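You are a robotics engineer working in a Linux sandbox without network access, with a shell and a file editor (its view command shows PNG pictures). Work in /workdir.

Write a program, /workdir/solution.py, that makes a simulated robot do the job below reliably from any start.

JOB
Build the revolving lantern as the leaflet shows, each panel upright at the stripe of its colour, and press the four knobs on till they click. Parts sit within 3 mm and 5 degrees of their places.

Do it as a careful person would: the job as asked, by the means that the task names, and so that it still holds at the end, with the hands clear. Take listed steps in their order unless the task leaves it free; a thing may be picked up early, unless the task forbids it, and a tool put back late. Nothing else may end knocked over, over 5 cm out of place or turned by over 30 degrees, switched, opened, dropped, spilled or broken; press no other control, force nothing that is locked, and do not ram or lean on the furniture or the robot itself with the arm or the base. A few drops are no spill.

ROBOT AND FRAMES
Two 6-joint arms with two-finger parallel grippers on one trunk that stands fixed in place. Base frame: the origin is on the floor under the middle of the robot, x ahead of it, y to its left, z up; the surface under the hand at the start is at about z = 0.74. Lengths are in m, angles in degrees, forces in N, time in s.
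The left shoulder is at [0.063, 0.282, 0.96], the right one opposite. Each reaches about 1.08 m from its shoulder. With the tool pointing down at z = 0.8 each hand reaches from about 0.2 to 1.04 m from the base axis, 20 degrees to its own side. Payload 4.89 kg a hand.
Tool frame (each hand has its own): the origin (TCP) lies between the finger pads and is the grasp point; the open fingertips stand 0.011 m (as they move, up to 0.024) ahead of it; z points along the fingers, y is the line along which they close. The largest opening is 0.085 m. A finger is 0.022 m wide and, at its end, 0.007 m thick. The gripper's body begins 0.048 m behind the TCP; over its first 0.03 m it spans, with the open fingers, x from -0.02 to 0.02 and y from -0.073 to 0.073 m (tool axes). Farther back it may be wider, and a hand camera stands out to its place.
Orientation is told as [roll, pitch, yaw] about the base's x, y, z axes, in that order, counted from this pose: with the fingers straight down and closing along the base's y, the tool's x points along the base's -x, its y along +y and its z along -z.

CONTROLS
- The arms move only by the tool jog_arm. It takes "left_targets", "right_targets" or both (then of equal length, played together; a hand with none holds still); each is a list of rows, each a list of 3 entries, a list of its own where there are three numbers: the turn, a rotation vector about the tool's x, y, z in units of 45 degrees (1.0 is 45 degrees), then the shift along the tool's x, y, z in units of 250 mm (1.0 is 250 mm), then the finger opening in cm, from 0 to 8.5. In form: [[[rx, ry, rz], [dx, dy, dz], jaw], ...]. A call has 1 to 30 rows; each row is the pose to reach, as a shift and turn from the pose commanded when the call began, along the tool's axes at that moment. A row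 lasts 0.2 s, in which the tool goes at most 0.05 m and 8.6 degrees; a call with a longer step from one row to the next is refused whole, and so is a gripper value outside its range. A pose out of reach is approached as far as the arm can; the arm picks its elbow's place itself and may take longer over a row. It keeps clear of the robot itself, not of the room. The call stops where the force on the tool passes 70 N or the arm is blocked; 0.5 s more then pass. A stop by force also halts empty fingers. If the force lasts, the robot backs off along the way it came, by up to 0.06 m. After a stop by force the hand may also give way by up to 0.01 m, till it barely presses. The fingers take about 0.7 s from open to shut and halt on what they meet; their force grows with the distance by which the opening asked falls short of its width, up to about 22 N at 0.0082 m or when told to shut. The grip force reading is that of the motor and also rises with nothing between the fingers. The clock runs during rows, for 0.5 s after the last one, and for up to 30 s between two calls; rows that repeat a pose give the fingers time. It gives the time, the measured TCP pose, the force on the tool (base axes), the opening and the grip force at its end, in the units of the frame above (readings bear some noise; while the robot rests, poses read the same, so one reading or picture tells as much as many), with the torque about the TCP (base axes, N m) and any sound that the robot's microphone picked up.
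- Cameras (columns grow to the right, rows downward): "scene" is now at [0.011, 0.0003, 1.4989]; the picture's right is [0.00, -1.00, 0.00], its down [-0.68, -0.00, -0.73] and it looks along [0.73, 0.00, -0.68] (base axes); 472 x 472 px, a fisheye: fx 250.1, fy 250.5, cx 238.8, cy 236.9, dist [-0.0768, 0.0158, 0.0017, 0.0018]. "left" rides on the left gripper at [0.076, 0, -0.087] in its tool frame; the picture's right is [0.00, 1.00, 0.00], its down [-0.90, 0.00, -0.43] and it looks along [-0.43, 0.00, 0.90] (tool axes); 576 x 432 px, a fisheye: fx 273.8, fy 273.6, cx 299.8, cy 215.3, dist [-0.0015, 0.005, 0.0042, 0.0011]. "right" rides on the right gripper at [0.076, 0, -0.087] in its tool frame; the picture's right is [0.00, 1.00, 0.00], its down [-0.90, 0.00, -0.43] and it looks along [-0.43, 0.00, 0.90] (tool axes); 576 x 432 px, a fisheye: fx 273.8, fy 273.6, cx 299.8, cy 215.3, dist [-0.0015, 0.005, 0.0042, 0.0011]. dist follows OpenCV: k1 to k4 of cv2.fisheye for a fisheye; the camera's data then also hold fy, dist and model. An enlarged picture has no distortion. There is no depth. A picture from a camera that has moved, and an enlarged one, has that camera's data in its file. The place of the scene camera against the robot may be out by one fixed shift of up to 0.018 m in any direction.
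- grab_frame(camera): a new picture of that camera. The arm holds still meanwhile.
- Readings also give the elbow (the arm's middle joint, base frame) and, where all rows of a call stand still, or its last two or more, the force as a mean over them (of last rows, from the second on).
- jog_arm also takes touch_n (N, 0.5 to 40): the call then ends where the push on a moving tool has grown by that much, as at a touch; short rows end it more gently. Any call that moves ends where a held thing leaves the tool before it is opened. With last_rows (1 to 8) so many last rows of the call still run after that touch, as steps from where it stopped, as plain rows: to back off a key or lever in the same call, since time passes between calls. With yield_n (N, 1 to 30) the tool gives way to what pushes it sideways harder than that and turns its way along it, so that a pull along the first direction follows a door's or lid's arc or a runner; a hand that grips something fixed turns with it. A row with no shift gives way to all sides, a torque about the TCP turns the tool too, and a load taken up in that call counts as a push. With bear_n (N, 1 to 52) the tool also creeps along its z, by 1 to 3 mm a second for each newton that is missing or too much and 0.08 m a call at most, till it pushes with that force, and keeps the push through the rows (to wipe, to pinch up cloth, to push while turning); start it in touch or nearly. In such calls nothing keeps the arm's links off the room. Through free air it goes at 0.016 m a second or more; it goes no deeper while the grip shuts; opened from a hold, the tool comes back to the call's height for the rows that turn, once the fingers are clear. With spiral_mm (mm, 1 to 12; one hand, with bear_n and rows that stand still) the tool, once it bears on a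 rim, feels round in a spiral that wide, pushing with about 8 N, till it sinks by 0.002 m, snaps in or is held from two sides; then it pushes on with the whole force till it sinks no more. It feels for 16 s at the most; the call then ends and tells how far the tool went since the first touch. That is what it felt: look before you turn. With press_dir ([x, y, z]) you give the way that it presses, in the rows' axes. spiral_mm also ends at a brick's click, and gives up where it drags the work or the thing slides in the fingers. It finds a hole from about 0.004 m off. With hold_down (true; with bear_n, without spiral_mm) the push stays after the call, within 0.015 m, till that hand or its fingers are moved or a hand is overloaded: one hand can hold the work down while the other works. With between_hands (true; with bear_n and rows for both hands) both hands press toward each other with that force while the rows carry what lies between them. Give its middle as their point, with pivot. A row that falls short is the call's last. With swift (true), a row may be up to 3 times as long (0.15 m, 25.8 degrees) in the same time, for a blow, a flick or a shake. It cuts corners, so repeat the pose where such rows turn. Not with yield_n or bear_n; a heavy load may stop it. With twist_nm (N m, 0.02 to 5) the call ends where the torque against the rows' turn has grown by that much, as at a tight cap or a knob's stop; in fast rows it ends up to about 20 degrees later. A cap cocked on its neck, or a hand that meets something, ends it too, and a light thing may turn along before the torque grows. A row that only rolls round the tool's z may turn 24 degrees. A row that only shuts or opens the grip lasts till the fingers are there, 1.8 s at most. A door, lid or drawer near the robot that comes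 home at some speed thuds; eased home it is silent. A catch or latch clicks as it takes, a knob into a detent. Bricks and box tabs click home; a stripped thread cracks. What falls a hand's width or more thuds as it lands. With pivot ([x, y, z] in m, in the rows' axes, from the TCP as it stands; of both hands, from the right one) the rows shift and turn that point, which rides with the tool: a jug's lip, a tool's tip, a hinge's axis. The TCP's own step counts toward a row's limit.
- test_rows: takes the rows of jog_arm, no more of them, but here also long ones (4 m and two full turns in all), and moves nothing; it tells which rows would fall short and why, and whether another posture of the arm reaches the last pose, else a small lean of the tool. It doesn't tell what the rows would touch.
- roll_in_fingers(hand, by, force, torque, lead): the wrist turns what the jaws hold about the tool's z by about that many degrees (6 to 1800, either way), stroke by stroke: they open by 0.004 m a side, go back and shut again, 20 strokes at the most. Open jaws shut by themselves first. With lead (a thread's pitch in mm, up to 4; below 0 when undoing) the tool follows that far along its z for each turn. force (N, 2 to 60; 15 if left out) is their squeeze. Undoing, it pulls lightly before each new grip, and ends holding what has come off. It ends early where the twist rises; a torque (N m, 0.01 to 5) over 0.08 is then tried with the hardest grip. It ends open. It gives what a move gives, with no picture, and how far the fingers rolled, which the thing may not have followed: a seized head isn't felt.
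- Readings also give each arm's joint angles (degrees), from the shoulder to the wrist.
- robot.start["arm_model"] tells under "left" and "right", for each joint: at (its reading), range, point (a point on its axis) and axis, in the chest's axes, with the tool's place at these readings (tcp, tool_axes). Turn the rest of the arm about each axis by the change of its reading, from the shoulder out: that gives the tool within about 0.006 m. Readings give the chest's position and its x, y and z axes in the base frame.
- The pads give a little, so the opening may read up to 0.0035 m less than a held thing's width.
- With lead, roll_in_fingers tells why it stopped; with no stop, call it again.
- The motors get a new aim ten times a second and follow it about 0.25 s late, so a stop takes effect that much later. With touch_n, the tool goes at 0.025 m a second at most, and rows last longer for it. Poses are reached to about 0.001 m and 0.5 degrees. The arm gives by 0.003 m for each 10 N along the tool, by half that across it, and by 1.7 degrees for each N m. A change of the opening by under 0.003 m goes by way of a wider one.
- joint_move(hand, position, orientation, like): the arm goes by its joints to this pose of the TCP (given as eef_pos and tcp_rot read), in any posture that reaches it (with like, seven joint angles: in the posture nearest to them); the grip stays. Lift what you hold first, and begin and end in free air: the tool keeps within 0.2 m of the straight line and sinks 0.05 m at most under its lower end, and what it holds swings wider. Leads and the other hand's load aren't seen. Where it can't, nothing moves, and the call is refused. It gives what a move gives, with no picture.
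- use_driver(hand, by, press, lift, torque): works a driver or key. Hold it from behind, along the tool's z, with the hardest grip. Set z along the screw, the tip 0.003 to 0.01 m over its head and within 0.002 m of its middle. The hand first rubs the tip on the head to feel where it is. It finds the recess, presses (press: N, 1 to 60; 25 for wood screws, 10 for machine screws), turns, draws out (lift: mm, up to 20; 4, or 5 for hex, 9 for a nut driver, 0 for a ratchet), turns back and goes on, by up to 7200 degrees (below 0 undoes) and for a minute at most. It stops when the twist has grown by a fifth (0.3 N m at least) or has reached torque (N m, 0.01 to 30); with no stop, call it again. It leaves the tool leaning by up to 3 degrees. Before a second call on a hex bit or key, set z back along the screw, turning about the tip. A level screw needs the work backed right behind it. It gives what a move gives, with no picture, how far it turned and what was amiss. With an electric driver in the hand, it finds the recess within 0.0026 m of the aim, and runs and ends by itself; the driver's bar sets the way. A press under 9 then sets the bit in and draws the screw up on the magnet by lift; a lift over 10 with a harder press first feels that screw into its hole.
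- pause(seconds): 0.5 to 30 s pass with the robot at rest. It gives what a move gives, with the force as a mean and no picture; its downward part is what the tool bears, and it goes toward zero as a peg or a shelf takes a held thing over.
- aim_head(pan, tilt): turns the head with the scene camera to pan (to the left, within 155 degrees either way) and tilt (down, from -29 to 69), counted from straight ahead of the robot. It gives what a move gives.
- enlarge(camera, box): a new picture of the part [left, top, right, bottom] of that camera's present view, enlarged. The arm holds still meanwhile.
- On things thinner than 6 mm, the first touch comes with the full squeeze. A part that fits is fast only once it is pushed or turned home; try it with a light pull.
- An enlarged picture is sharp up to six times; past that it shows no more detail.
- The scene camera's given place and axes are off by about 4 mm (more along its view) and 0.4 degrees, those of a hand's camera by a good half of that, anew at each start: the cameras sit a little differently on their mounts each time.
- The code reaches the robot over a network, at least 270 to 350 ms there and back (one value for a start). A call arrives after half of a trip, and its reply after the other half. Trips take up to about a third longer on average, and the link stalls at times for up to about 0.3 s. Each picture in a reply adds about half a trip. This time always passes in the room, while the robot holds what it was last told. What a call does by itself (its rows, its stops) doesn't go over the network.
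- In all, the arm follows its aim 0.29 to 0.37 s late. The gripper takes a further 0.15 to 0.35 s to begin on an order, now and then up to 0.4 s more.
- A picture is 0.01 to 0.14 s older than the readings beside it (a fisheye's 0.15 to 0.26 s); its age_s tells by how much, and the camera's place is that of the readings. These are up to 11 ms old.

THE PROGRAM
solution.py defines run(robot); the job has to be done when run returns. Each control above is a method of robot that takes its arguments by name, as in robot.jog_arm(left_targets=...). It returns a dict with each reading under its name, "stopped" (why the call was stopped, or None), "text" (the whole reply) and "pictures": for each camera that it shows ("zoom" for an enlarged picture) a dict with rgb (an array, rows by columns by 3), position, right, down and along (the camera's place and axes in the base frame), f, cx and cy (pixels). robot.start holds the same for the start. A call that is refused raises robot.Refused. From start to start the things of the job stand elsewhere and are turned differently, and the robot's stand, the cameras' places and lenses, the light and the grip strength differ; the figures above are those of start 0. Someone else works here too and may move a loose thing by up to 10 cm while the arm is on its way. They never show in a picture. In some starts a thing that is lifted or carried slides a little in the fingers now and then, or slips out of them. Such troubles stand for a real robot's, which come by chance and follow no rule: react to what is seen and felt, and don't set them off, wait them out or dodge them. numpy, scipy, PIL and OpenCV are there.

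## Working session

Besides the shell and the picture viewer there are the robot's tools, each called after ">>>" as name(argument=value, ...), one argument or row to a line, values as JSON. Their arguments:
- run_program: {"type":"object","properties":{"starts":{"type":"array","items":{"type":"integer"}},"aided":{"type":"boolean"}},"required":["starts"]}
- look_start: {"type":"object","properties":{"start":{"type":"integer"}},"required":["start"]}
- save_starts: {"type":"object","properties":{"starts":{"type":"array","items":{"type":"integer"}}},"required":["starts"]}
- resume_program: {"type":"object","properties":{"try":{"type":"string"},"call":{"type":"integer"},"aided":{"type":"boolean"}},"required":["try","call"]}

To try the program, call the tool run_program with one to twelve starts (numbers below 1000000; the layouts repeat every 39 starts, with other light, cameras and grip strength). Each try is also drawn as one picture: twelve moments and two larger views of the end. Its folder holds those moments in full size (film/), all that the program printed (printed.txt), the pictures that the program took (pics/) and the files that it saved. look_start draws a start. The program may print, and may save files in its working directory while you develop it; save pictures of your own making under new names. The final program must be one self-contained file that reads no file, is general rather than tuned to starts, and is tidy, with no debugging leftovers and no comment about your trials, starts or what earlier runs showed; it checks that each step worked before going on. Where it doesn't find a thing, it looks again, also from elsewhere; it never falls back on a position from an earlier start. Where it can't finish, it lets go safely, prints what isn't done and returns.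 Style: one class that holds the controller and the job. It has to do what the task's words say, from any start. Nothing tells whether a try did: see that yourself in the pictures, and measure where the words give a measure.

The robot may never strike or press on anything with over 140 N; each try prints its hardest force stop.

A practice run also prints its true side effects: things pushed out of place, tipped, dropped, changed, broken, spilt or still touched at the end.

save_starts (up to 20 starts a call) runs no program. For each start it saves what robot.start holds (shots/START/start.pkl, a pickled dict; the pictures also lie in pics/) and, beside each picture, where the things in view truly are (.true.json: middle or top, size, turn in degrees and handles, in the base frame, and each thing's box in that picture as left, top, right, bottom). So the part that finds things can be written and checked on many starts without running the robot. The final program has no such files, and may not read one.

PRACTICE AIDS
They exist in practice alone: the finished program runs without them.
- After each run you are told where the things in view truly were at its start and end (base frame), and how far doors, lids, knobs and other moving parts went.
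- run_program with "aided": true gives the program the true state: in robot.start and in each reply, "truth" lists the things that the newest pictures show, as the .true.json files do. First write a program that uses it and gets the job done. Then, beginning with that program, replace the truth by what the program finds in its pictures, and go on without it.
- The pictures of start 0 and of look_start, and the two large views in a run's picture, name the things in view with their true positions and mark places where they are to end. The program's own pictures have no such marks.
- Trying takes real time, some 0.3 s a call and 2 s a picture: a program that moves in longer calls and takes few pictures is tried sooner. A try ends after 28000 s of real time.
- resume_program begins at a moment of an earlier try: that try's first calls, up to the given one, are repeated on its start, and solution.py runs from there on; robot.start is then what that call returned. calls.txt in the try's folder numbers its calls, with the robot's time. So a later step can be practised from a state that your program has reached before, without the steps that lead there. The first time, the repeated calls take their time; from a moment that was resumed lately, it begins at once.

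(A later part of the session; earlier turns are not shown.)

View /workdir/v.png

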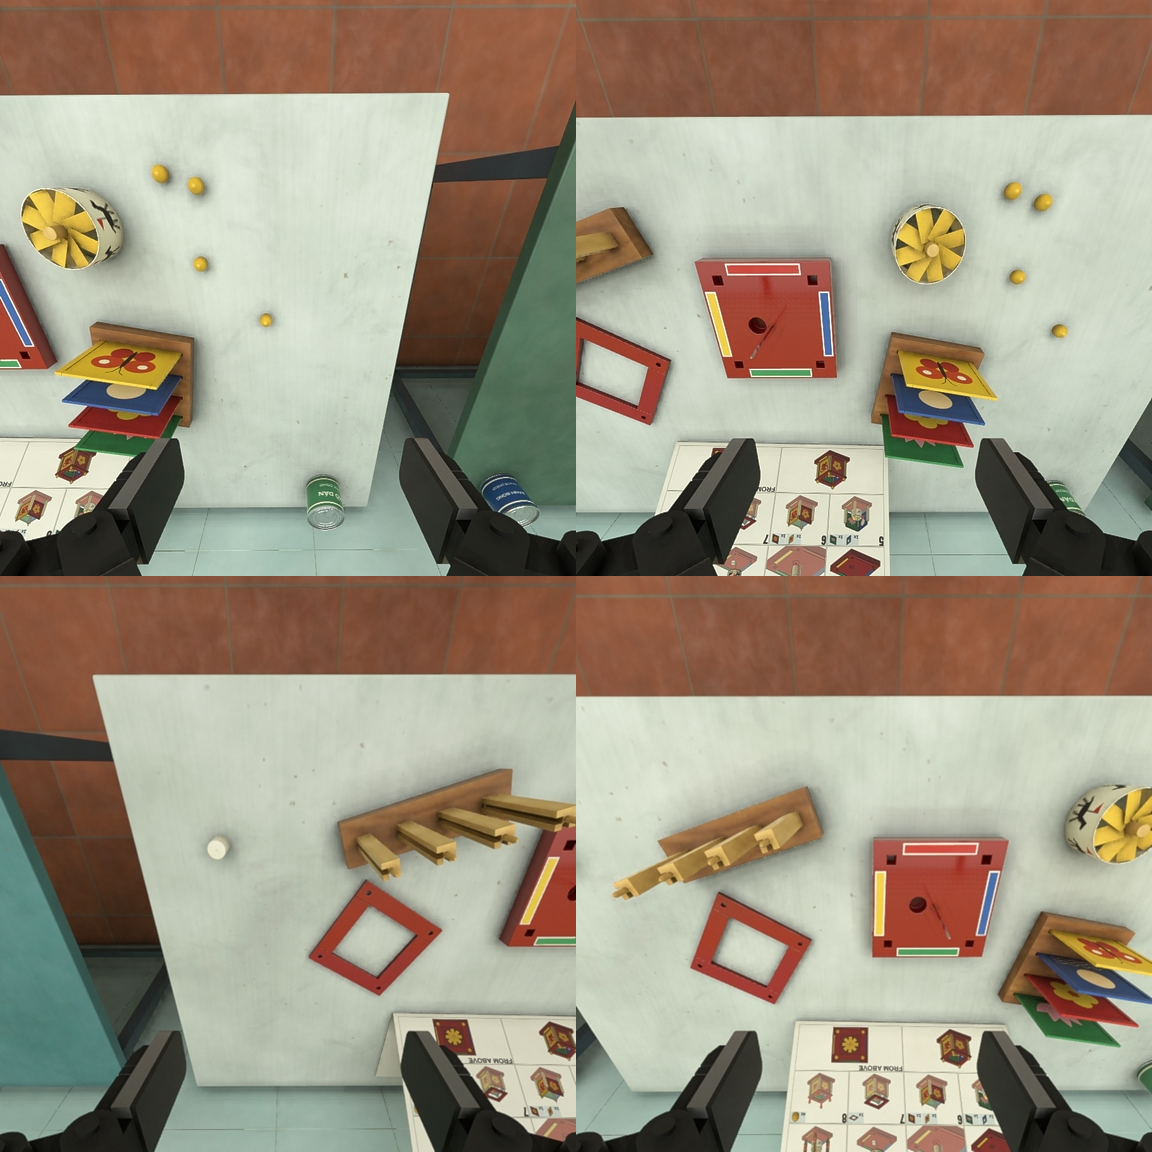

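```bash
cd /workdir && wc -l src/*.py && cat src/e_builder.py
```

```text
  236 src/a_geom.py
  171 src/b_shapes.py
  269 src/c_vision.py
   93 src/d_parts.py
  742 src/e_builder.py
 1511 total


# -------------------------------------------------------------------------------------- builder

class LanternBuilder:
    """The controller and the job. A step that goes wrong raises RuntimeError."""

    def __init__(self, robot):
        self.robot = robot
        self.readings = start = dict(robot.start)
        self.lens = start["pictures"]
        self.shoulder = {hand: start["chest position"] + np.dot(
            start["arm_model"][hand]["point"][0], start["chest axes"]) for hand in HANDS}
        self.aim = {hand: self.tool(hand) for hand in HANDS}
        self.jaw = dict.fromkeys(HANDS, WIDE_OPEN)
        self.mount_error = dict.fromkeys(HANDS, np.eye(4))
        self.load = dict.fromkeys(HANDS)
        self.clicked = False
        self.table = 0.74
        self.fixtures = placed(pose_at(self.table * Z), [block((550, 1300), 800, (0, 190))])
        self.things = {}
        self.built = {}
        self.drawn = {}
        for kind in ("floor", "post block", "rack", "frame", "drum", "candle"):
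            self.add_thing(kind, kind)
        for k in range(4):
            self.add_thing(f"knob {k}", "knob")
            self.add_thing(f"post {k}", "post", "post block", (0, POST_SLOTS[k], 11), -90, 19)
            self.add_thing(f"panel {k}", "panel", "rack", (PANEL_SLOTS[k], 0, 8), 0, 18)

    # ---------------------------------------------------------------------------- what is where

    def add_thing(self, name, kind, holder=None, position=(0, 0, 0), yaw=0, sunk=0):
        self.things[name] = Record(kind=kind, pose=pose_at(np.array(position) * MM, yaw),
                                   holder=holder, sunk=sunk * MM, colour=None)

    def contents(self, holder):
        return [name for name, thing in self.things.items() if thing.holder == holder]

    def relocate(self, name, pose):
        """Notes a thing's new pose; what stands in it goes along."""
        change = pose @ inverse(self.things[name].pose)
        for other in [name, *self.contents(name)]:
            self.things[other].pose = change @ self.things[other].pose

    def solids(self, names):
        return [solid for name in names for solid in
                placed(self.things[name].pose, SHAPES[self.things[name].kind].solids)]

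    def outline(self, names):
        return np.concatenate([carry(self.things[name].pose, SHAPES[self.things[name].kind].skeleton)
                               for name in names])

    def obstacles(self, left_out=(), extra=()):
        names = [name for name in self.things if name not in left_out]
        table = placed(pose_at(self.table * Z), [block((500, 1400), 900, (-50, 0))])
        return Record(solids=self.solids(names) + self.fixtures + table + list(extra),
                      points=self.outline(names))

    def seat(self, place):
        return self.things[place.holder].pose @ place.seat if place.holder else place.seat

    def height(self, name, place):
        """How far a part is above its seat."""
        return self.things[name].pose[2, 3] - self.seat(place)[2, 3]

    def parts_for(self, place):
        """The parts that fit a place of the lantern and are not yet built in."""
        return [name for name, thing in self.things.items() if name not in self.built.values()
                and (thing.kind, thing.colour) == (place.kind, place.colour)]

    def held(self, hand):
        return [self.load[hand].name] if self.load[hand] else []

    def arm_solids(self, hand):
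        """An arm from its elbow on."""
        tool, arm = self.tool(hand), self.posture(hand, self.tool(hand))
        links = [solid for point in (arm.links[14::3] if arm else ())
                 for solid in placed(pose_at(point), [rod(60, 60)])]
        return placed(tool, gripper_solids(self.gap(hand))) + links

    # ------------------------------------------------------------------------------------ moving

    def tool(self, hand):
        return tool_at(self.readings[f"{hand}_eef_pos"], *self.readings[f"{hand}_tcp_rot"][::-1])

    def gap(self, hand):
        return float(np.clip(self.readings[f"{hand}_finger_gap"], 0, WIDE_OPEN))

    def posture(self, hand, pose):
        return arm_posture(self.shoulder[hand], SIDE[hand], pose)

    def take_readings(self, reply):
        self.readings.update(reply)
        self.clicked |= "snap" in str(reply.get("heard"))
        for hand, load in self.load.items():
            if load:
                self.things[load.name].pose = self.tool(hand) @ load.in_hand

    def jog(self, hand, poses, **options):
        """Takes a tool through poses, one a row; tells whether it was stopped on the way."""
        for first in range(0, len(poses), 30):
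            chunk = poses[first:first + 30]
            rows = [[(Rotation.from_matrix(step[:3, :3]).as_rotvec(degrees=True) / 45).tolist(),
                     (step[:3, 3] / 0.25).tolist(), self.jaw[hand] * 100]
                    for step in inverse(self.aim[hand]) @ np.array(chunk)]
            self.take_readings(self.robot.jog_arm(**{f"{hand}_targets": rows}, **options))
            tool, stopped = self.tool(hand), bool(self.readings["stopped"])
            strayed = gap_between(chunk[-1], tool) > 0.005 or turn_between(chunk[-1], tool) > 2
            self.aim[hand] = between(chunk[-1], tool, 1 if stopped or strayed else 0.05)
            self.check_load(hand)
            if stopped:
                return True
        return False

    def check_load(self, hand):
        load = self.load[hand]
        if load and self.gap(hand) < 0.4 * load.kit.width:
            self.load[hand] = self.things[load.name].holder = None
            raise RuntimeError(f"{load.name} slipped out of the fingers")

    def glide(self, hand, goal, way=None):
        """Goes through free air, straight or along the way that a function of 0 to 1 gives."""
        start = self.aim[hand]
        way = way or (lambda share: between(start, goal, share))
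        turn = sum(turn_between(way(share), way(share + 0.25)) for share in (0, 0.25, 0.5, 0.75))
        count = int(np.ceil(max(gap_between(start, goal) / 0.025, turn / 4.5))) + 1
        shares = (1 - np.cos(np.linspace(0, np.pi, count + 1)[1:])) / 2
        if self.jog(hand, [way(share) for share in shares] + [goal]):
            raise RuntimeError(f"the {hand} arm was stopped: {self.readings['stopped']}")

    def feel(self, hand, goal, force, pace=0.004):
        """Goes straight toward a pose by the pace a row; tells whether it touched on the way."""
        start = self.aim[hand]
        shares = np.linspace(0, 1, int(gap_between(start, goal) / pace) + 2)[1:]
        return self.jog(hand, [between(start, goal, share) for share in shares], touch_n=force)

    def set_jaw(self, hand, opening):
        self.jaw[hand] = min(opening, WIDE_OPEN)
        self.jog(hand, [self.aim[hand]])

    def body(self, opening, load=None):
        """What moves with a tool, in its frame; the pads' very tips may come close to things."""
        solids = gripper_solids(opening)
        for pad in solids[:2]:
            pad.pose[2, 3] -= 0.004
        if load:
            solids += placed(load.in_hand, SHAPES[self.things[load.name].kind].solids)
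        return Record(solids=solids, points=skeleton(solids, 0.012))

    def room(self, hand, pose, body, obstacles):
        """The least distance from an arm to the obstacles; below zero if it cannot be there."""
        arm = self.posture(hand, pose)
        if arm is None:
            return -1.0
        room = clearance(carry(pose, body.points), obstacles.solids)
        room = clearance(obstacles.points, placed(pose, body.solids), room)
        return clearance(arm.links[12:], obstacles.solids, room + LINK_RADIUS) - LINK_RADIUS

    def coordinates(self, hand, pose):
        """A tool's position and angles, with the yaw counted the way its wrist has to turn."""
        angles, arm = tool_angles(pose), self.posture(hand, pose)
        if arm is not None:
            angles[0] = arm.heading + arm.turn + wrap(angles[0] - arm.heading - arm.turn)
        return np.r_[pose[:3, 3], angles]

    def route(self, hand, goal):
        """The stops of a clear way to a pose; it runs above the things wherever the arm can."""
        body = self.body(self.gap(hand), self.load[hand])
        obstacles = self.obstacles(self.held(hand), self.arm_solids(OTHER[hand]))
        ends = np.array([self.coordinates(hand, pose) for pose in (self.aim[hand], goal)])

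        def room_at(stop):
            return self.room(hand, tool_at(stop[:3], *stop[3:]), body, obstacles)

        def is_clear(first, second):
            length = np.linalg.norm(second[:3] - first[:3]) + 0.003 * abs(second - first)[3:].sum()
            share = 0
            while share < 1:
                stop = first + share * (second - first)
                room = room_at(stop)
                away = np.linalg.norm(ends[:, :3] - stop[:3], axis=1)
                if room < min(0.018, *(end_rooms - 0.003 + 0.15 * away)):
                    return False
                share += np.clip(room, 0.006, 0.04) / (length + 1e-6)
            return True

        end_rooms = np.array([room_at(end) for end in ends])
        under = -carry(goal, body.points)[:, 2].min() + goal[2, 3]
        clear_height = self.table + TALLEST + under
        stops = [*ends] + [np.r_[end[0] - back, end[1], height, end[3:]] for end in ends
                           for back in (0, 0.04, 0.1) for height in (end[2], clear_height + 0.025)]
        random = np.random.default_rng(0)
        for _ in range(120):
            stop = ends[0] + np.clip(random.uniform(-0.3, 1.3), 0, 1) * (ends[1] - ends[0])
            stops.append(stop + np.r_[random.uniform((-0.25, -0.2, -0.02), (0.1, 0.2, 0.2)), 0, 0, 0])
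        stops = np.array([stop for k, stop in enumerate(stops)
                          if k < 2 or self.posture(hand, tool_at(stop[:3], *stop[3:]))])
        low = np.clip((clear_height + 0.02 - stops[:, 2]) / 0.04, 0, 1)
        steps = stops[:, None] - stops
        costs = (np.linalg.norm(steps[..., :3], axis=2) + 0.05
                 + np.linalg.norm(steps[..., :2], axis=2) * 2 * np.maximum(low[:, None], low))
        cleared = set()
        for _ in range(400):
            before = dijkstra(costs, indices=1, return_predecessors=True)[1]
            path = [0]
            while path[-1] >= 0 and path[-1] != 1:
                path.append(before[path[-1]])
            if path[-1] < 0:
                break
            for first, second in set(zip(path, path[1:])) - cleared:
                if first > 1 and room_at(stops[first]) < 0.005:
                    costs[first] = costs[:, first] = np.inf
                elif not is_clear(stops[first], stops[second]):
                    costs[first, second] = costs[second, first] = np.inf
                else:
                    cleared.add((first, second))
            if cleared.issuperset(zip(path, path[1:])):
                return stops[path]
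        raise RuntimeError(f"there is no clear way for the {hand} hand")

    def travel(self, hand, goal):
        if gap_between(self.aim[hand], goal) < 0.004 and turn_between(self.aim[hand], goal) < 2:
            return
        for stop in self.route(hand, goal)[1:]:
            start = self.coordinates(hand, self.aim[hand])
            start[3] = stop[3] + wrap(start[3] - stop[3]) if abs(stop - start)[3] > 350 else start[3]

            def way(share, start=start, stop=stop):
                mixed = start + share * (stop - start)
                return tool_at(mixed[:3], *mixed[3:])

            self.glide(hand, way(1), way)

    def park(self, hand):
        self.travel(hand, tool_at((0.5, SIDE[hand] * 0.5, self.table + 0.38)))

    def station(self, hand):
        """Sends a hand to where it sees the lantern from the side."""
        bearing = -SIDE[hand] * 42
        floor = self.things["floor"].pose[:3, 3]
        self.travel(hand, tool_at(floor + carry(pose_at(yaw=bearing), (-0.29, 0, 0.33)), bearing, -35))
        self.open_wide(hand)

    def open_wide(self, hand):
        if self.jaw[hand] < WIDE_OPEN and not self.load[hand]:
            self.set_jaw(hand, WIDE_OPEN)

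    def move_in(self, hand, goal):
        """Travels to a pose, after the other arm has made room for it."""
        other = OTHER[hand]
        arm = Record(solids=self.arm_solids(other), points=self.tool(other)[None, :3, 3])
        beyond = SIDE[other] * (goal[1, 3] - self.things["floor"].pose[1, 3])
        if beyond > 0.13 or self.room(hand, goal, self.body(WIDE_OPEN), arm) < 0.05:
            self.park(other)
        self.travel(hand, goal)

    # ------------------------------------------------------------------------------------ seeing

    def look(self, hands, points=None):
        """Shots from the hands' cameras, enlarged to take in the points, or else wide ones."""
        self.take_readings(self.robot.pause(seconds=0.5))
        shots = []
        for hand in hands:
            lens, tool = self.lens[hand], self.tool(hand)
            size = np.array(lens["rgb"].shape[1::-1])
            corner, side = np.array([lens["cx"] - 165, 0]), 330
            if points is not None:
                rays = unit(carry(inverse(tool @ CAMERA_MOUNT), points))
                pixels = (lens["cx"], lens["cy"]) + lens["f"] * unit(rays[:, :2]) * np.arccos(rays[:, 2:])
                low, high = np.clip([pixels.min(0) - 12, pixels.max(0) + 12], 0, size)
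                side = int(np.clip((high - low).max(), 96, 400))
                corner = np.clip((low + high - side) / 2, 0, size - side)
            box = [int(edge) for edge in (*corner, *corner + side)]
            picture = self.robot.enlarge(camera=hand, box=box)["pictures"]["zoom"]
            solids = placed(tool, gripper_solids(self.gap(hand))[:-3]) + self.arm_solids(OTHER[hand])
            shots.append(make_shot(picture, tool, self.mount_error[hand], solids))
        return shots

    def fit(self, name, shots, spread=None, pivot=None):
        """Measures a thing near where it is thought to be."""
        thing = self.things[name]
        others = self.solids(other for other in self.things if other != name)
        for shot in shots:
            shot.blockers = shot.hands + others
        return fit_shape(SHAPES[thing.kind], thing.pose, shots, spread or STANDING[thing.kind], pivot)

    def confirm(self, name, shots, spread=None):
        """Notes a thing's measured pose if it is about where it is thought to be."""
        fit = self.fit(name, shots, spread)
        if fit.match > GOOD_MATCH:
            self.relocate(name, fit.pose)
        return fit.match > GOOD_MATCH

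    def overviews(self, spots):
        """Wide shots of the table, from above each spot and from above its mirror image."""
        shots = []
        for hand in HANDS:
            self.park(OTHER[hand])
            for x, y in spots:
< truncated lines 308-452 >
...fers:
            if offer.effort >= least:
                break
            cost = offer.effort + self.tightness(offer.take, wide, at_start)
            if cost < least:
                cost += self.tightness(offer.put, narrow, at_end)
            if cost < least:
                best, least = offer, cost
        if best is None:
            raise RuntimeError(f"no hand can bring {names[0]} to where it belongs")
        return Record(name=best.name, hand=best.take.hand, kit=kit, grip=best.take.grip.pose,
                      turn=pose_at(yaw=best.put.grip.yaw - best.take.grip.yaw), cost=least)

    def base(self, name):
        """The thing on the table in which a thing stands, or else the thing itself."""
        return self.things[name].holder or name

    # ---------------------------------------------------------------------------------- handling

    def approach(self, plan):
        """Brings the open fingers to a thing, after a last look at it and its holder."""
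        hand, thing = plan.hand, self.things[plan.name]
        self.station(OTHER[hand])
        self.move_in(hand, backed(thing.pose @ plan.grip, STAND_OFF))
        self.open_wide(hand)
        names = [name for name in (thing.holder, plan.name) if name]
        shots = self.look([hand], self.outline(names))
        if not all(self.confirm(name, shots) for name in names):
            raise RuntimeError(f"{plan.name} is not where it was")
        self.set_jaw(hand, plan.kit.opening)
        goal = thing.pose @ plan.grip
        self.glide(hand, backed(goal, STAND_OFF - 0.015))
        if self.feel(hand, backed(goal, 0.003), 5):
            self.glide(hand, backed(self.aim[hand], STAND_OFF))
            raise RuntimeError(f"something is in the way of {plan.name}")
        if self.feel(hand, goal, 3, 0.001):
            self.glide(hand, shifted(self.aim[hand], 0.0015 * Z))

    def grasp(self, plan):
        self.approach(plan)
        self.set_jaw(plan.hand, 0)
        if not 0.4 * plan.kit.width < self.gap(plan.hand) < plan.kit.width + 0.004:
            self.let_go(plan.hand, plan.kit.opening)
            raise RuntimeError(f"the fingers missed {plan.name}")

    def let_go(self, hand, opening):
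        self.load[hand] = None
        self.set_jaw(hand, opening)
        self.feel(hand, backed(self.aim[hand], 0.035), 8)
        self.glide(hand, backed(self.aim[hand], STAND_OFF - 0.035))

    def pick_up(self, plan):
        """Lifts a part clear of what it stands in; the plan becomes the hand's load."""
        self.grasp(plan)
        thing = self.things[plan.name]
        frame = self.things[thing.holder].pose if thing.holder else np.eye(4)
        plan.origin = place_in(thing.holder, inverse(frame) @ thing.pose, thing.sunk)
        plan.in_hand, thing.holder = inverse(plan.grip), "hand"
        self.load[plan.hand] = plan
        self.feel(plan.hand, shifted(self.aim[plan.hand], (thing.sunk + 0.012) * thing.pose[:3, 2]), 15)

    def look_at(self, holder, name):
        """Shots of a part and its holder from both hands, made to agree on the holder."""
        shots = self.look(HANDS, self.outline([holder or name, name]))
        if holder and not self.confirm(holder, shots):
            raise RuntimeError(f"the {holder} is not where it was")
        for shot in shots if holder else ():
            fit = self.fit(holder, [shot], (0.5, 0.5, 0, 0, 0, 0))
            if fit.match > GOOD_MATCH:
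                shot.pose = self.things[holder].pose @ inverse(fit.pose) @ shot.pose
        return shots

    def measure(self, load, place):
        """Measures a place and the part in the hand; gives the tool's pose for its seat."""
        shots = self.look_at(place.holder, load.name)
        self.check_load(load.hand)
        fit = self.fit(load.name, shots, IN_HAND, self.tool(load.hand))
        if fit.match < 0.7:
            fit = max(fit, self.fit(load.name, shots, SLID, self.tool(load.hand)), key=lambda f: f.match)
        if fit.match > GOOD_MATCH:
            load.in_hand = inverse(self.tool(load.hand)) @ fit.pose
        return self.seat(place) @ load.turn @ inverse(load.in_hand)

    def insert(self, load, place):
        """Lines the held part up over a place and feels it in; tells whether it reached its seat."""
        hand, entry, self.clicked = load.hand, place.entry, False
        self.move_in(hand, shifted(self.seat(place) @ load.turn @ load.grip, (entry + HOVER) * Z))
        if place.holder == "floor":
            self.station(OTHER[hand])
        self.glide(hand, shifted(self.measure(load, place), (entry + 0.007) * Z))
        for peck in PECKS:
            seated = shifted(self.measure(load, place), np.array([*peck, 0]) * MM)
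            self.glide(hand, shifted(seated, (entry + 0.003) * Z))
            self.feel(hand, shifted(seated, (entry - 0.005) * Z), 2.5, 0.001)
            if self.height(load.name, place) < max(entry - 0.0015, place.play) and self.lower(load, place):
                return True
            rise = entry + 0.007 - self.height(load.name, place)
            self.feel(hand, shifted(self.aim[hand], rise * Z), 15)
        return False

    def lower(self, load, place):
        """Slides a part that has entered its place down to its seat; tells whether it got there."""
        hand, force = load.hand, 3
        while force <= load.kit.push:
            height = self.height(load.name, place)
            drop = height + 0.005 if height < 0.006 else min(height - 0.003, 0.04)
            pace = 0.001 if height < 0.006 else 0.003 if force == 3 else 0.002
            touched = self.feel(hand, shifted(self.aim[hand], -drop * Z), force, pace)
            if self.clicked if place.kind == "knob" else self.height(load.name, place) < place.play:
                return True
            force += 1.5 if touched or height < 0.006 else 0
            sideways = np.array(self.readings[f"{hand}_ft_force"]) * (1, 1, 0)
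            if np.linalg.norm(sideways) > 2:
                self.glide(hand, shifted(self.aim[hand], 0.0003 * sideways))
        return False

    def leave(self, load, place):
        """Lets go of a part that stands in a place."""
        self.things[load.name].holder, self.things[load.name].sunk = place.holder, place.entry
        self.let_go(load.hand, load.kit.width + RELEASE)
        self.open_wide(load.hand)

    def put_back(self, load):
        load.turn = np.eye(4)
        if not self.insert(load, load.origin):
            raise RuntimeError(f"{load.name} does not go back to where it was")
        self.leave(load, load.origin)

    def sits(self, name, place, shots):
        """Whether the shots show a part in its place."""
        thing, seat = self.things[name], self.seat(place)
        if not self.confirm(name, shots, SEATED):
            return False
        thing.pose[2, 3] = max(thing.pose[2, 3], seat[2, 3])
        period = SHAPES[thing.kind].period
        twist = wrap(yaw_of(thing.pose) - yaw_of(seat), period) if period else 0
        return gap_between(thing.pose, seat) < 0.0025 and max(lean_of(thing.pose), abs(twist)) < 4

    # ------------------------------------------------------------------- bringing things in reach

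    def in_the_way(self, name, shift):
        """The things that something would run into or hem in if it were slid by a shift."""
        outline = self.outline([name, *self.contents(name)])
        outline = outline[outline[:, 2] < self.table + 0.04]
        steps = np.linspace(0, 1, int(np.linalg.norm(shift) / 0.01) + 2)
        swept = np.concatenate([outline + share * shift for share in steps])
        return [other for other, thing in self.things.items() if other != name and not thing.holder
                and clearance(swept, self.solids([other])) + 0.001
                < clearance(outline, self.solids([other]), 0.036 if thing.kind in SMALL else 0.007)]

    def best_shift(self, name, effort):
        """The shift toward the robot that best trades its length against the effort after it."""
        start = self.things[name].pose
        best, least = np.zeros(3), min(effort(), 20)
        for length, bearing in product(np.arange(0.01, 0.16, 0.01), (0, 8, -8, 15, -15)):
            shift = -length * (start @ pose_at(yaw=bearing))[:3, 0]
            cost = 0.3 + length / 0.05 + abs(bearing) / 30
            if cost < least:
                cost += sum(0.7 if self.things[other].kind in SMALL else np.inf
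                            for other in self.in_the_way(name, shift))
            if cost < least:
                self.relocate(name, shifted(start, shift))
                least, best = min((least, best), (cost + effort(), shift), key=lambda pair: pair[0])
                self.relocate(name, start)
        return best

    def set_aside(self, name, slider, shift):
        """Moves a small part to the nearest free spot out of the way of a thing that will slide."""
        start = self.things[name].pose
        taken = self.solids(other for other in self.things if other != name)
        taken += placed(pose_at(shift), self.solids([slider]))
        spots = start[:3, 3] + np.array([(x, y, 0) for radius in np.arange(0.04, 0.3, 0.02)
                                         for x, y in around(radius, 24)])
        spots = spots[(distance(spots, taken) > 0.055) & (abs(spots[:, 0] - 0.8) < 0.15)]
        if not len(spots):
            raise RuntimeError(f"there is no free spot for {name}")
        place = place_in(None, pose_at(spots[0]))
        load = self.plan([name], place)
        self.pick_up(load)
        load.origin = place_in(None, place.seat @ load.turn)
        self.put_back(load)

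    def slide(self, name, plan, shift, slack=0.0):
        """Slides the floor or the rack along the table, and notes how far it went."""
        hand, start = plan.hand, self.things[name].pose
        begin = self.tool(hand)
        self.feel(hand, shifted(self.aim[hand], shift + slack * unit(shift)), 35, 0.003)
        went = (self.tool(hand) - begin)[:3, 3] * (1, 1, 0)
        self.relocate(name, shifted(start, went - slack * unit(shift)))
        if slack:
            self.glide(hand, shifted(self.aim[hand], -slack * unit(shift)))
        self.let_go(hand, plan.kit.opening)
        self.open_wide(hand)
        found = self.confirm(name, self.look([hand], self.outline([name])), DRAGGED)
        self.drawn[name] = self.drawn.get(name, 0) + (self.things[name].pose - start)[:3, 3]
        if not found or gap_between(self.things[name].pose, shifted(start, shift)) > 0.012:
            raise RuntimeError(f"the {name} did not slide as far as it should")

    def draw_nearer(self, name, handle, effort):
        """Draws the floor or the rack toward the robot by a handle, if that is of use."""
        shift = self.best_shift(name, effort)
        if not shift.any():
            return
        for other in self.in_the_way(name, shift):
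            self.set_aside(other, name, shift)
        goal = place_in(None, shifted(self.things[handle].pose, shift))
        plan = self.plan([handle], goal, DRAWING[name])
        self.grasp(plan)
        self.slide(name, plan, shift)

    def ease(self, name, pose, rise):
        """The effort of the easiest grip on a part at a pose, for the hand on the part's side."""
        thing = self.things[name]
        hand = "left" if thing.pose[1, 3] > 0 else "right"
        return min((stance.effort for stance in self.stances(hand, HANDLING[thing.kind], pose, rise)),
                   default=np.inf)

    def bring_rack_in_reach(self):
        panels = sorted(self.contents("rack"), key=lambda name: self.things[name].pose[0, 3])
        self.draw_nearer("rack", panels[0], lambda: 2 * self.ease(
            panels[-1], self.things[panels[-1]].pose, 0.03))

    def bring_floor_in_reach(self):
        self.draw_nearer("floor", "floor", lambda: 2 * max(
            self.ease(self.parts_for(place)[0], self.seat(place), place.entry + HOVER)
            for place in FARTHEST_PLACES))

    def shove_back(self, name):
        """Returns the floor or the rack to where it stood before it was drawn nearer."""
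        if np.linalg.norm(self.drawn[name]) > 0.025:
            goal = place_in(None, shifted(self.things[name].pose, -self.drawn[name]))
            plan = self.plan([name], goal, SHOVING[name])
            self.approach(plan)
            self.slide(name, plan, -self.drawn[name], SHOVE_GAP * MM)

    # ----------------------------------------------------------------------------------- the job

    def prepare(self):
        self.calibrate()
        self.survey()
        self.fixtures = placed(self.things["floor"].pose, [block((240, 400), 280, (0, 340))])

    def mount(self, place):
        """Brings a part to its place in the lantern and makes sure that it sits there."""
        names = self.parts_for(place)
        names = [name for name in names if self.things[name].holder == "floor"] or names
        load = self.load["left"] or self.load["right"]
        if not load:
            load = self.plan(names, place)
            self.pick_up(load)
        if not self.insert(load, place):
            self.put_back(load)
            raise RuntimeError(f"{load.name} does not go into its place")
        self.leave(load, place)
        if not self.sits(load.name, place, self.look_at("floor", load.name)):
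            raise RuntimeError(f"{load.name} does not sit in its place")
        self.built[place.title] = load.name

    def attempt(self, step, *arguments):
        """Tries a step a few times, and looks over the whole table after each setback."""
        for count in range(ATTEMPTS):
            try:
                if count:
                    self.survey()
                return step(*arguments)
            except (RuntimeError, self.robot.Refused) as setback:
                print(f"Setback: {setback}.")
        raise RuntimeError("a step failed again and again")

    def build(self):
        self.prepare()
        self.attempt(self.bring_rack_in_reach)
        self.attempt(self.bring_floor_in_reach)
        for place in LEAFLET_STEPS:
            self.attempt(self.mount, place)

    def tidy_up(self):
        """Sets down what is held, returns what was drawn nearer and takes the hands away."""
        steps = [(self.put_back, load) for load in self.load.values() if load]
        steps += [(self.shove_back, name) for name in list(self.drawn)[::-1]]
        for step in steps + [(self.park, hand) for hand in HANDS]:
            try:
                self.attempt(*step)
            except RuntimeError:
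                print(f"Not done: {step[0].__name__.replace('_', ' ')}.")

    def do_job(self):
        try:
            self.build()
        except RuntimeError as trouble:
            print(f"Giving up: {trouble}.")
        self.tidy_up()
        missing = [place.title for place in LEAFLET_STEPS if place.title not in self.built]
        print(f"Not built in: {', '.join(missing)}." if missing else "The lantern is built.")


def run(robot):
    LanternBuilder(robot).do_job()
```

```bash
cd /workdir && cat src/a_geom.py src/b_shapes.py
```

```text
"""Builds the revolving lantern with a two-armed robot.

The hand cameras are first calibrated on the lantern's floor. Then each part is found by its
colour, measured by fitting its edges, picked up, measured again in the hand, put in by touch and
checked in its place. Lengths are in metres and angles in degrees; the tables of shapes are in
millimetres. A pose is a 4 x 4 matrix.
"""
from itertools import permutations, product
from types import SimpleNamespace as Record

import cv2
import numpy as np
from scipy.optimize import least_squares
from scipy.sparse.csgraph import dijkstra
from scipy.spatial.distance import cdist
from scipy.spatial.transform import Rotation

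MM = 0.001
X, Y, Z = np.eye(3)
HANDS = ("left", "right")
OTHER = {"left": "right", "right": "left"}
SIDE = {"left": 1, "right": -1}


# ---------------------------------------------------------------------------------------- poses

def pose_at(position=(0, 0, 0), yaw=0.0, pitch=0.0, roll=0.0):
    pose = np.eye(4)
    pose[:3, :3] = Rotation.from_euler("xyz", [roll, pitch, yaw], degrees=True).as_matrix()
    pose[:3, 3] = position
    return pose


def tool_at(position, yaw=0.0, pitch=0.0, roll=0.0):
    """The tool's pose for angles as the robot tells them: all zero is fingers down."""
    return pose_at(position, yaw, pitch, roll) @ np.diag([-1.0, 1.0, -1.0, 1.0])


def tool_angles(pose):
    """Yaw, pitch and roll of a tool's pose."""
    return Rotation.from_matrix(pose[:3, :3] * [-1, 1, -1]).as_euler("xyz", degrees=True)[::-1]


def nudge(step):
    """The pose for a shift and a rotation vector in radians; also for a stack of them."""
    step = np.asarray(step, float)
    pose = np.zeros(step.shape[:-1] + (4, 4))
    pose[..., :3, :3] = Rotation.from_rotvec(step[..., 3:]).as_matrix()
    pose[..., :3, 3] = step[..., :3]
    pose[..., 3, 3] = 1
    return pose


def shifted(pose, shift):
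    moved = pose.copy()
    moved[:3, 3] += shift
    return moved


def backed(pose, length):
    """A tool's pose, drawn back along its fingers."""
    return shifted(pose, -length * pose[:3, 2])


def between(first, second, share):
    turn = Rotation.from_matrix(first[:3, :3].T @ second[:3, :3]).as_rotvec()
    return shifted(first @ nudge([0, 0, 0, *share * turn]), share * (second - first)[:3, 3])


def inverse(pose):
    return np.linalg.inv(pose)


def carry(pose, points):
    """Points of a frame, told in the frame in which its pose is given."""
    return np.asarray(points) @ pose[:3, :3].T + pose[:3, 3]


def unit(vectors):
    return vectors / np.maximum(np.linalg.norm(vectors, axis=-1, keepdims=True), 1e-12)


def wrap(angle, period=360.0):
    return (angle + period / 2) % period - period / 2


def yaw_of(pose):
    return np.degrees(np.arctan2(pose[1, 0], pose[0, 0]))


def lean_of(pose):
    return np.degrees(np.arccos(np.clip(pose[2, 2], -1, 1)))


def turn_between(first, second):
    return np.degrees(Rotation.from_matrix(first[:3, :3].T @ second[:3, :3]).magnitude())


def gap_between(first, second):
    return np.linalg.norm(first[:3, 3] - second[:3, 3])


# --------------------------------------------------------------------------------------- solids
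# A solid is a box, or a cylinder along its z, given by its pose and its half sizes.

def block(x, y, z, is_round=False):
    """A solid from its three ranges in millimetres; a single number n stands for (-n, n)."""
    low, high = np.array([(-r, r) if np.isscalar(r) else r for r in (x, y, z)], float).T * MM
    return Record(pose=pose_at((low + high) / 2), half=abs(high - low) / 2, is_round=is_round)


def rod(radius, z):
    return block(radius, radius, z, is_round=True)


def placed(pose, solids):
    return [Record(pose=pose @ s.pose, half=s.half, is_round=s.is_round) for s in solids]


def skeleton(solids, spacing=0.008):
    """Points along the edges of solids."""
    points = [np.zeros((0, 3))]
    for solid in solids:
        ticks = [np.linspace(-h, h, int(2 * h / spacing) + 2) for h in solid.half]
        if solid.is_round:
            angles = np.linspace(0, 2 * np.pi, 4 + int(4 * solid.half[0] / spacing), False)
            own = [(solid.half[0] * np.cos(a), solid.half[0] * np.sin(a), z)
                   for k, a in enumerate(angles)
                   for z in (ticks[2][[0, -1]] if k % 3 else ticks[2])]
        else:
            ends = [t[[0, -1]] for t in ticks]
            own = [p for k in range(3) for p in product(*ends[:k], ticks[k], *ends[k + 1:])]
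        points.append(carry(solid.pose, own))
    return np.concatenate(points)


def distance(points, solids):
    """For each point the distance to the nearest solid; below zero inside one."""
    nearest = np.full(len(points), np.inf)
    for solid in solids:
        local = (points - solid.pose[:3, 3]) @ solid.pose[:3, :3]
        out = abs(local) - solid.half
        if solid.is_round:
            out[:, 0] = np.hypot(local[:, 0], local[:, 1]) - solid.half[0]
            out[:, 1] = -np.inf
        outside = np.sqrt((np.maximum(out, 0) ** 2).sum(1))
        nearest = np.minimum(nearest, outside + np.minimum(out.max(1), 0))
    return nearest


def clearance(points, solids, enough=0.06):
    """The least distance between points and solids, counted up to what is enough."""
    sizes = np.linalg.norm([solid.half for solid in solids], axis=1)
    bounds = cdist([solid.pose[:3, 3] for solid in solids], points) - sizes[:, None]
    for k in np.argsort(bounds.min(1)):
        near = bounds[k] < enough
        if not near.any():
            break
        enough = min(enough, distance(points[near], solids[k:k + 1]).min())
    return enough


def hidden(points, eye, solids, margin=0.0):
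    """Which points lie behind a solid, grown by the margin, as seen from the eye."""
    behind = np.zeros(len(points), bool)
    for solid in solids:
        start = (eye - solid.pose[:3, 3]) @ solid.pose[:3, :3]
        ray = (points - eye) @ solid.pose[:3, :3] + 1e-12
        half = solid.half + margin
        near, far = (-half - start) / ray, (half - start) / ray
        enter, leave = np.minimum(near, far).max(1), np.maximum(near, far).min(1)
        if solid.is_round:
            square = (ray[:, :2] ** 2).sum(1)
            middle = -(ray[:, :2] @ start[:2]) / square
            chord = middle ** 2 - (start[:2] @ start[:2] - half[0] ** 2) / square
            chord = np.sqrt(np.maximum(chord, 0))
            enter, leave = np.maximum(enter, middle - chord), np.minimum(leave, middle + chord)
        behind |= (enter < leave) & (enter < 1) & (enter > 0)
    return behind


# ---------------------------------------------------------------------------------------- robot

UPPER_ARM, FOREARM, WRIST_OFFSET, WRIST_LINK, TOOL_LENGTH = 0.425, 0.392, 0.134, 0.1, 0.242
WIDE_OPEN = 0.085
CAMERA_MOUNT = np.array([[0, -0.9028, -0.43, 0.076], [1, 0, 0, 0],
                         [0, -0.43, 0.9028, -0.087], [0, 0, 0, 1]])


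def fingertip(opening):
    """How far the fingertips stand ahead of the TCP."""
    swing = (opening / 2 - 0.0055) / 0.0573
    return 0.0243 - 0.0573 * (1 - np.sqrt(1 - swing ** 2))


def gripper_solids(opening):
    """The gripper with its camera in the tool's frame; the first two solids are the pads."""
    half, tip = opening / 2 / MM, fingertip(opening) / MM
    finger = [(11, 0, 8, tip - 38, tip), (10, 8, 15, tip - 42, tip - 6),
              (14, 1, 33, tip - 58, tip - 38), (18, 1, 45 - half / 4, tip - 72, tip - 52)]
    solids = [block(x, (side * (half + inner), side * (half + outer)), (back, front))
              for x, inner, outer, back, front in finger for side in (1, -1)]
    return solids + [block(20, 65 + half / 4, (-95, -47)), rod(39, (-290, -93)),
                     block((62, 100), 16, (-116, -78)), block((35, 70), 6, (-125, -98)),
                     block((-55, -28), 17, (-121, -78))]


def arm_posture(shoulder, side, pose):
    """How an arm with its elbow up holds the tool at a pose, or None if it cannot.

    Gives the arm's heading, the wrist's turn, the reach that is left and the line of the links.
    """
    wrist = pose[:3, 3] - TOOL_LENGTH * pose[:3, 2]
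    out = (wrist - shoulder)[:2]
    if np.hypot(*out) < 0.28:
        return None
    heading = np.arctan2(out[1], out[0]) + side * np.arcsin(WRIST_OFFSET / np.hypot(*out))
    ahead = np.array([np.cos(heading), np.sin(heading), 0])
    across = np.array([ahead[1], -ahead[0], 0])
    link = np.cross(across, pose[:3, 2])
    if np.linalg.norm(link) < 0.35:
        return None
    link, inward = unit(link), side * across
    forearm_end = wrist - WRIST_LINK * link - WRIST_OFFSET * inward
    span = np.linalg.norm(forearm_end - shoulder)
    turn = np.degrees(np.arctan2(-pose[:3, 1] @ link, -pose[:3, 0] @ link))
    if span > UPPER_ARM + FOREARM - 0.003 or abs(turn) > 170:
        return None
    line = (forearm_end - shoulder) / span
    along = (UPPER_ARM ** 2 - FOREARM ** 2 + span ** 2) / (2 * span)
    elbow = shoulder + along * line + np.sqrt(UPPER_ARM ** 2 - along ** 2) * np.cross(across, line)
    links = [shoulder + WRIST_OFFSET * inward, elbow + WRIST_OFFSET * inward, elbow, forearm_end,
             forearm_end + WRIST_OFFSET * inward, wrist]
    return Record(heading=np.degrees(heading), turn=turn, reach_left=UPPER_ARM + FOREARM - span,
                  links=np.concatenate([np.linspace(a, b, 6) for a, b in zip(links, links[1:])]))


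# ---------------------------------------------------------------------------------------- edges
# An edge point is a row: place, direction, the normals of its two faces, and its sort.

CREASE, SMOOTH, MARK, WHITE_LINE = range(4)


def line(start, end, first, second, sort=CREASE):
    start, end = np.array(start, float) * MM, np.array(end, float) * MM
    count = int(np.clip(np.linalg.norm(end - start) / 0.002, 3, 20))
    return [np.r_[start + (end - start) * t, unit(end - start), first, second, sort]
            for t in (np.arange(count) + 0.75) / (count + 0.5)]


def rectangle(x, y):
    """Its corners, anticlockwise; a single number n stands for the range (-n, n)."""
    (x0, x1), (y0, y1) = [(-r, r) if np.isscalar(r) else r for r in (x, y)]
    return [(x0, y0), (x1, y0), (x1, y1), (x0, y1)]


def quarter_turned(corners, quarters):
    return [tuple(carry(pose_at(yaw=90 * quarters), (x, y, 0))[:2]) for x, y in corners]


def sides(corners):
    return list(zip(corners, corners[1:] + corners[:1]))


def prism(corners, bottom, top):
    """The edges of an upright prism; its body lies to the left of the way round its corners."""
    walls = [unit(np.array([b[1] - a[1], a[0] - b[0], 0.0])) for a, b in sides(corners)]
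    rows = []
    for k, (a, b) in enumerate(sides(corners)):
        rows += line((*a, bottom), (*a, top), walls[k - 1], walls[k])
        rows += line((*a, top), (*b, top), walls[k], Z)
        rows += line((*a, bottom), (*b, bottom), walls[k], -Z)
    return rows


def marking(corners, height, sort=MARK):
    """An outline on a level face; a white line has its white to the left of the way round."""
    return [row for a, b in sides(corners) for row in line((*a, height), (*b, height), Z, Z, sort)]


def ring(radius, height, middle=(0, 0), below=(0, 1), above=(0, 1), sort=MARK):
    """A level circle; the normals of its faces are given as (outward, upward)."""
    rows = []
    for angle in np.linspace(0, 2 * np.pi, int(np.clip(4 * radius, 12, 72)), False):
        out = np.array([np.cos(angle), np.sin(angle), 0])
        rows.append(np.r_[(radius * out + (*middle, height)) * MM, np.cross(Z, out),
                          below[0] * out + below[1] * Z, above[0] * out + above[1] * Z, sort])
    return rows


def slopes(profile):
    """The normals, as (outward, upward), along a profile of (radius, height) from the bottom."""
    return [unit(np.array([b[1] - a[1], a[0] - b[0]], float)) for a, b in zip(profile, profile[1:])]


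def rims(profile):
    normals = slopes(profile)
    return [row for corner, below, above in zip(profile[1:], normals, normals[1:])
            for row in ring(*corner, (0, 0), below, above, SMOOTH if below @ above > 0.6 else CREASE)]


def flanks(profile, eye):
    """The straight pieces of a turned body's outline, as seen from the eye."""
    rows = []
    for (a, b), (out, up) in zip(zip(profile, profile[1:]), slopes(profile)):
        cosine = (a[0] * MM * out - up * (eye[2] - a[1] * MM)) / (out * np.hypot(*eye[:2]) + 1e-9)
        for side in (1, -1) if abs(cosine) < 1 else ():
            angle = np.arctan2(eye[1], eye[0]) + side * np.arccos(cosine)
            ray = np.array([np.cos(angle), np.sin(angle), 0])
            normal, toward = out * ray + up * Z, 0.05 * unit(eye)
            rows += line(a[0] * ray + a[1] * Z, b[0] * ray + b[1] * Z,
                         normal + toward, normal - toward, SMOOTH)
    return rows


# --------------------------------------------------------------------------------------- shapes
# Each shape stands on its z = 0. Probes are places (x, y, z) with the colour that shows there.

FLOOR_TOP, CORNER, TENON, POST_TOP, PIN_TOP = 30, 65, 20, 151, 170
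CANDLE_HOLE = (0, -23)
STRIPES = ("green", "blue", "red", "yellow")
CORNERS = rectangle(CORNER, CORNER)
POST_SLOTS = (-78, -26, 26, 78)
PANEL_SLOTS = (-63, -21, 21, 63)


def shape(solids, edges=(), profiles=(), probes=(), period=None):
    """A turned shape has no period; another looks the same after a turn by its period."""
    edges = list(edges) + [row for profile in profiles for row in rims(profile)]
    return Record(solids=solids, edges=np.array(edges), profiles=profiles, probes=probes,
                  period=period, skeleton=skeleton(solids))


def probes(colour, height, places):
    return [(x, y, height, colour) for x, y in places]


def around(radius, count=8):
    return [(radius * np.cos(a), radius * np.sin(a)) for a in np.linspace(0, 2 * np.pi, count, False)]


def floor_shape():
    edges = prism(rectangle(90, 90), 0, FLOOR_TOP) + ring(13.3, FLOOR_TOP, CANDLE_HOLE)
    marks = probes("red", FLOOR_TOP, rectangle(45, 45) + rectangle(80, 80))
    for k, colour in enumerate(STRIPES):
        socket = rectangle(*[(CORNER - 6.7, CORNER + 6.7)] * 2)
        edges += marking(quarter_turned(socket, k), FLOOR_TOP)
        edges += marking(quarter_turned(rectangle((72, 87), 50), k), FLOOR_TOP, WHITE_LINE)
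        edges += marking(quarter_turned(rectangle((74, 85), 48)[::-1], k), FLOOR_TOP, WHITE_LINE)
        marks += probes(colour, FLOOR_TOP, quarter_turned([(79.5, y) for y in (-42, -20, 20, 42)], k))
    return shape([block(90, 90, (0, FLOOR_TOP)), rod(1.6, (FLOOR_TOP, 137))], edges,
                 probes=marks, period=360)


def post_shape():
    """The grooves face +x and +y."""
    section = [(-9, -9), (9, -9), (9, -2.8), (3, -2.8), (3, 2.8), (9, 2.8), (9, 9), (2.8, 9),
               (2.8, 3), (-2.8, 3), (-2.8, 9), (-9, 9)]
    return shape([block(9, 9, (TENON, POST_TOP)), block(6, 6, (0, TENON)),
                  rod(2.7, (POST_TOP, PIN_TOP))],
                 prism(section, TENON, POST_TOP) + prism(rectangle(5.8, 5.8), 0, TENON),
                 [[(2.7, POST_TOP), (2.7, PIN_TOP - 3.5), (1.2, PIN_TOP), (0, PIN_TOP)]], period=360)


def frame_shape():
    edges = prism(rectangle(79, 79), 0, 9) + prism(rectangle(51, 51)[::-1], 0, 9)
    edges += [row for corner in CORNERS for row in ring(3.8, 9, corner)]
    bars = [block((51, 79), 79, (0, 9)), block((-79, -51), 79, (0, 9)),
            block(51, (51, 79), (0, 9)), block(51, (-79, -51), (0, 9))]
    marks = []
    for k in range(4):
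        marks += probes("red", 9, quarter_turned([(56, 0), (74, 0), (65, 35), (65, -35), (74, 74)], k))
        marks += probes("table", 0, quarter_turned([(35, 35), (92, 45), (92, -45)], k))
    return shape(bars, edges, probes=marks, period=90)


def holder_shape(x, y, height, marks):
    """A wooden block with bare table round it."""
    marks = marks + probes("wood", height, rectangle(x - 5, y - 5) + [(0, y - 5), (0, 5 - y)])
    marks += probes("table", 0, rectangle(x + 14, y + 14))
    return shape([block(x, y, (0, height))], prism(rectangle(x, y), 0, height),
                 probes=marks, period=180)


KNOB_PROFILE = [(0, 0), (9.2, 0), (9.5, 3), (9.5, 10), (7.4, 16), (3.4, 20), (0, 24)]
SHAPES = {
    "floor": floor_shape(),
    "post": post_shape(),
    "frame": frame_shape(),
    "panel": shape([block(2, 61, (0, 130))], prism(rectangle(2, 61), 0, 130), period=180),
    "candle": shape([rod(12, (0, 38))], profiles=[[(0, 0), (12, 0), (12, 38), (0, 38)]],
                    probes=probes("wax", 20, around(5, 4)) + probes("wax", 38, around(7, 6))
                    + probes("bare", 19, around(28))),
    "drum": shape([rod(41.5, (0, 70)), rod(7, (70, 89))],
                  profiles=[[(0, 0), (41.5, 0), (41.5, 70), (0, 70)], [(7, 72), (7, 89), (0, 89)]],
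                  probes=probes("yellow", 68, around(18, 7) + around(30, 11))
                  + probes("other", 68, around(50))),
    "knob": shape([rod(9.4, (0, 12)), rod(5, (12, 21))], profiles=[KNOB_PROFILE],
                  probes=probes("yellow", 10, around(4, 4)) + probes("table", 0, around(27))),
    "post block": holder_shape(30, 105, 30, probes(
        "wood", 30, product((-22, 22), (-52, 0, 52))) + probes(
        "table", 0, product((-44, 44), (-52, 0, 52)))),
    "rack": holder_shape(85, 75, 26, probes(
        "paint", 134, product(PANEL_SLOTS, (-50, 0, 50))) + probes(
        "wood", 26, product((-42, 42), (-69, 69)))),
}
```

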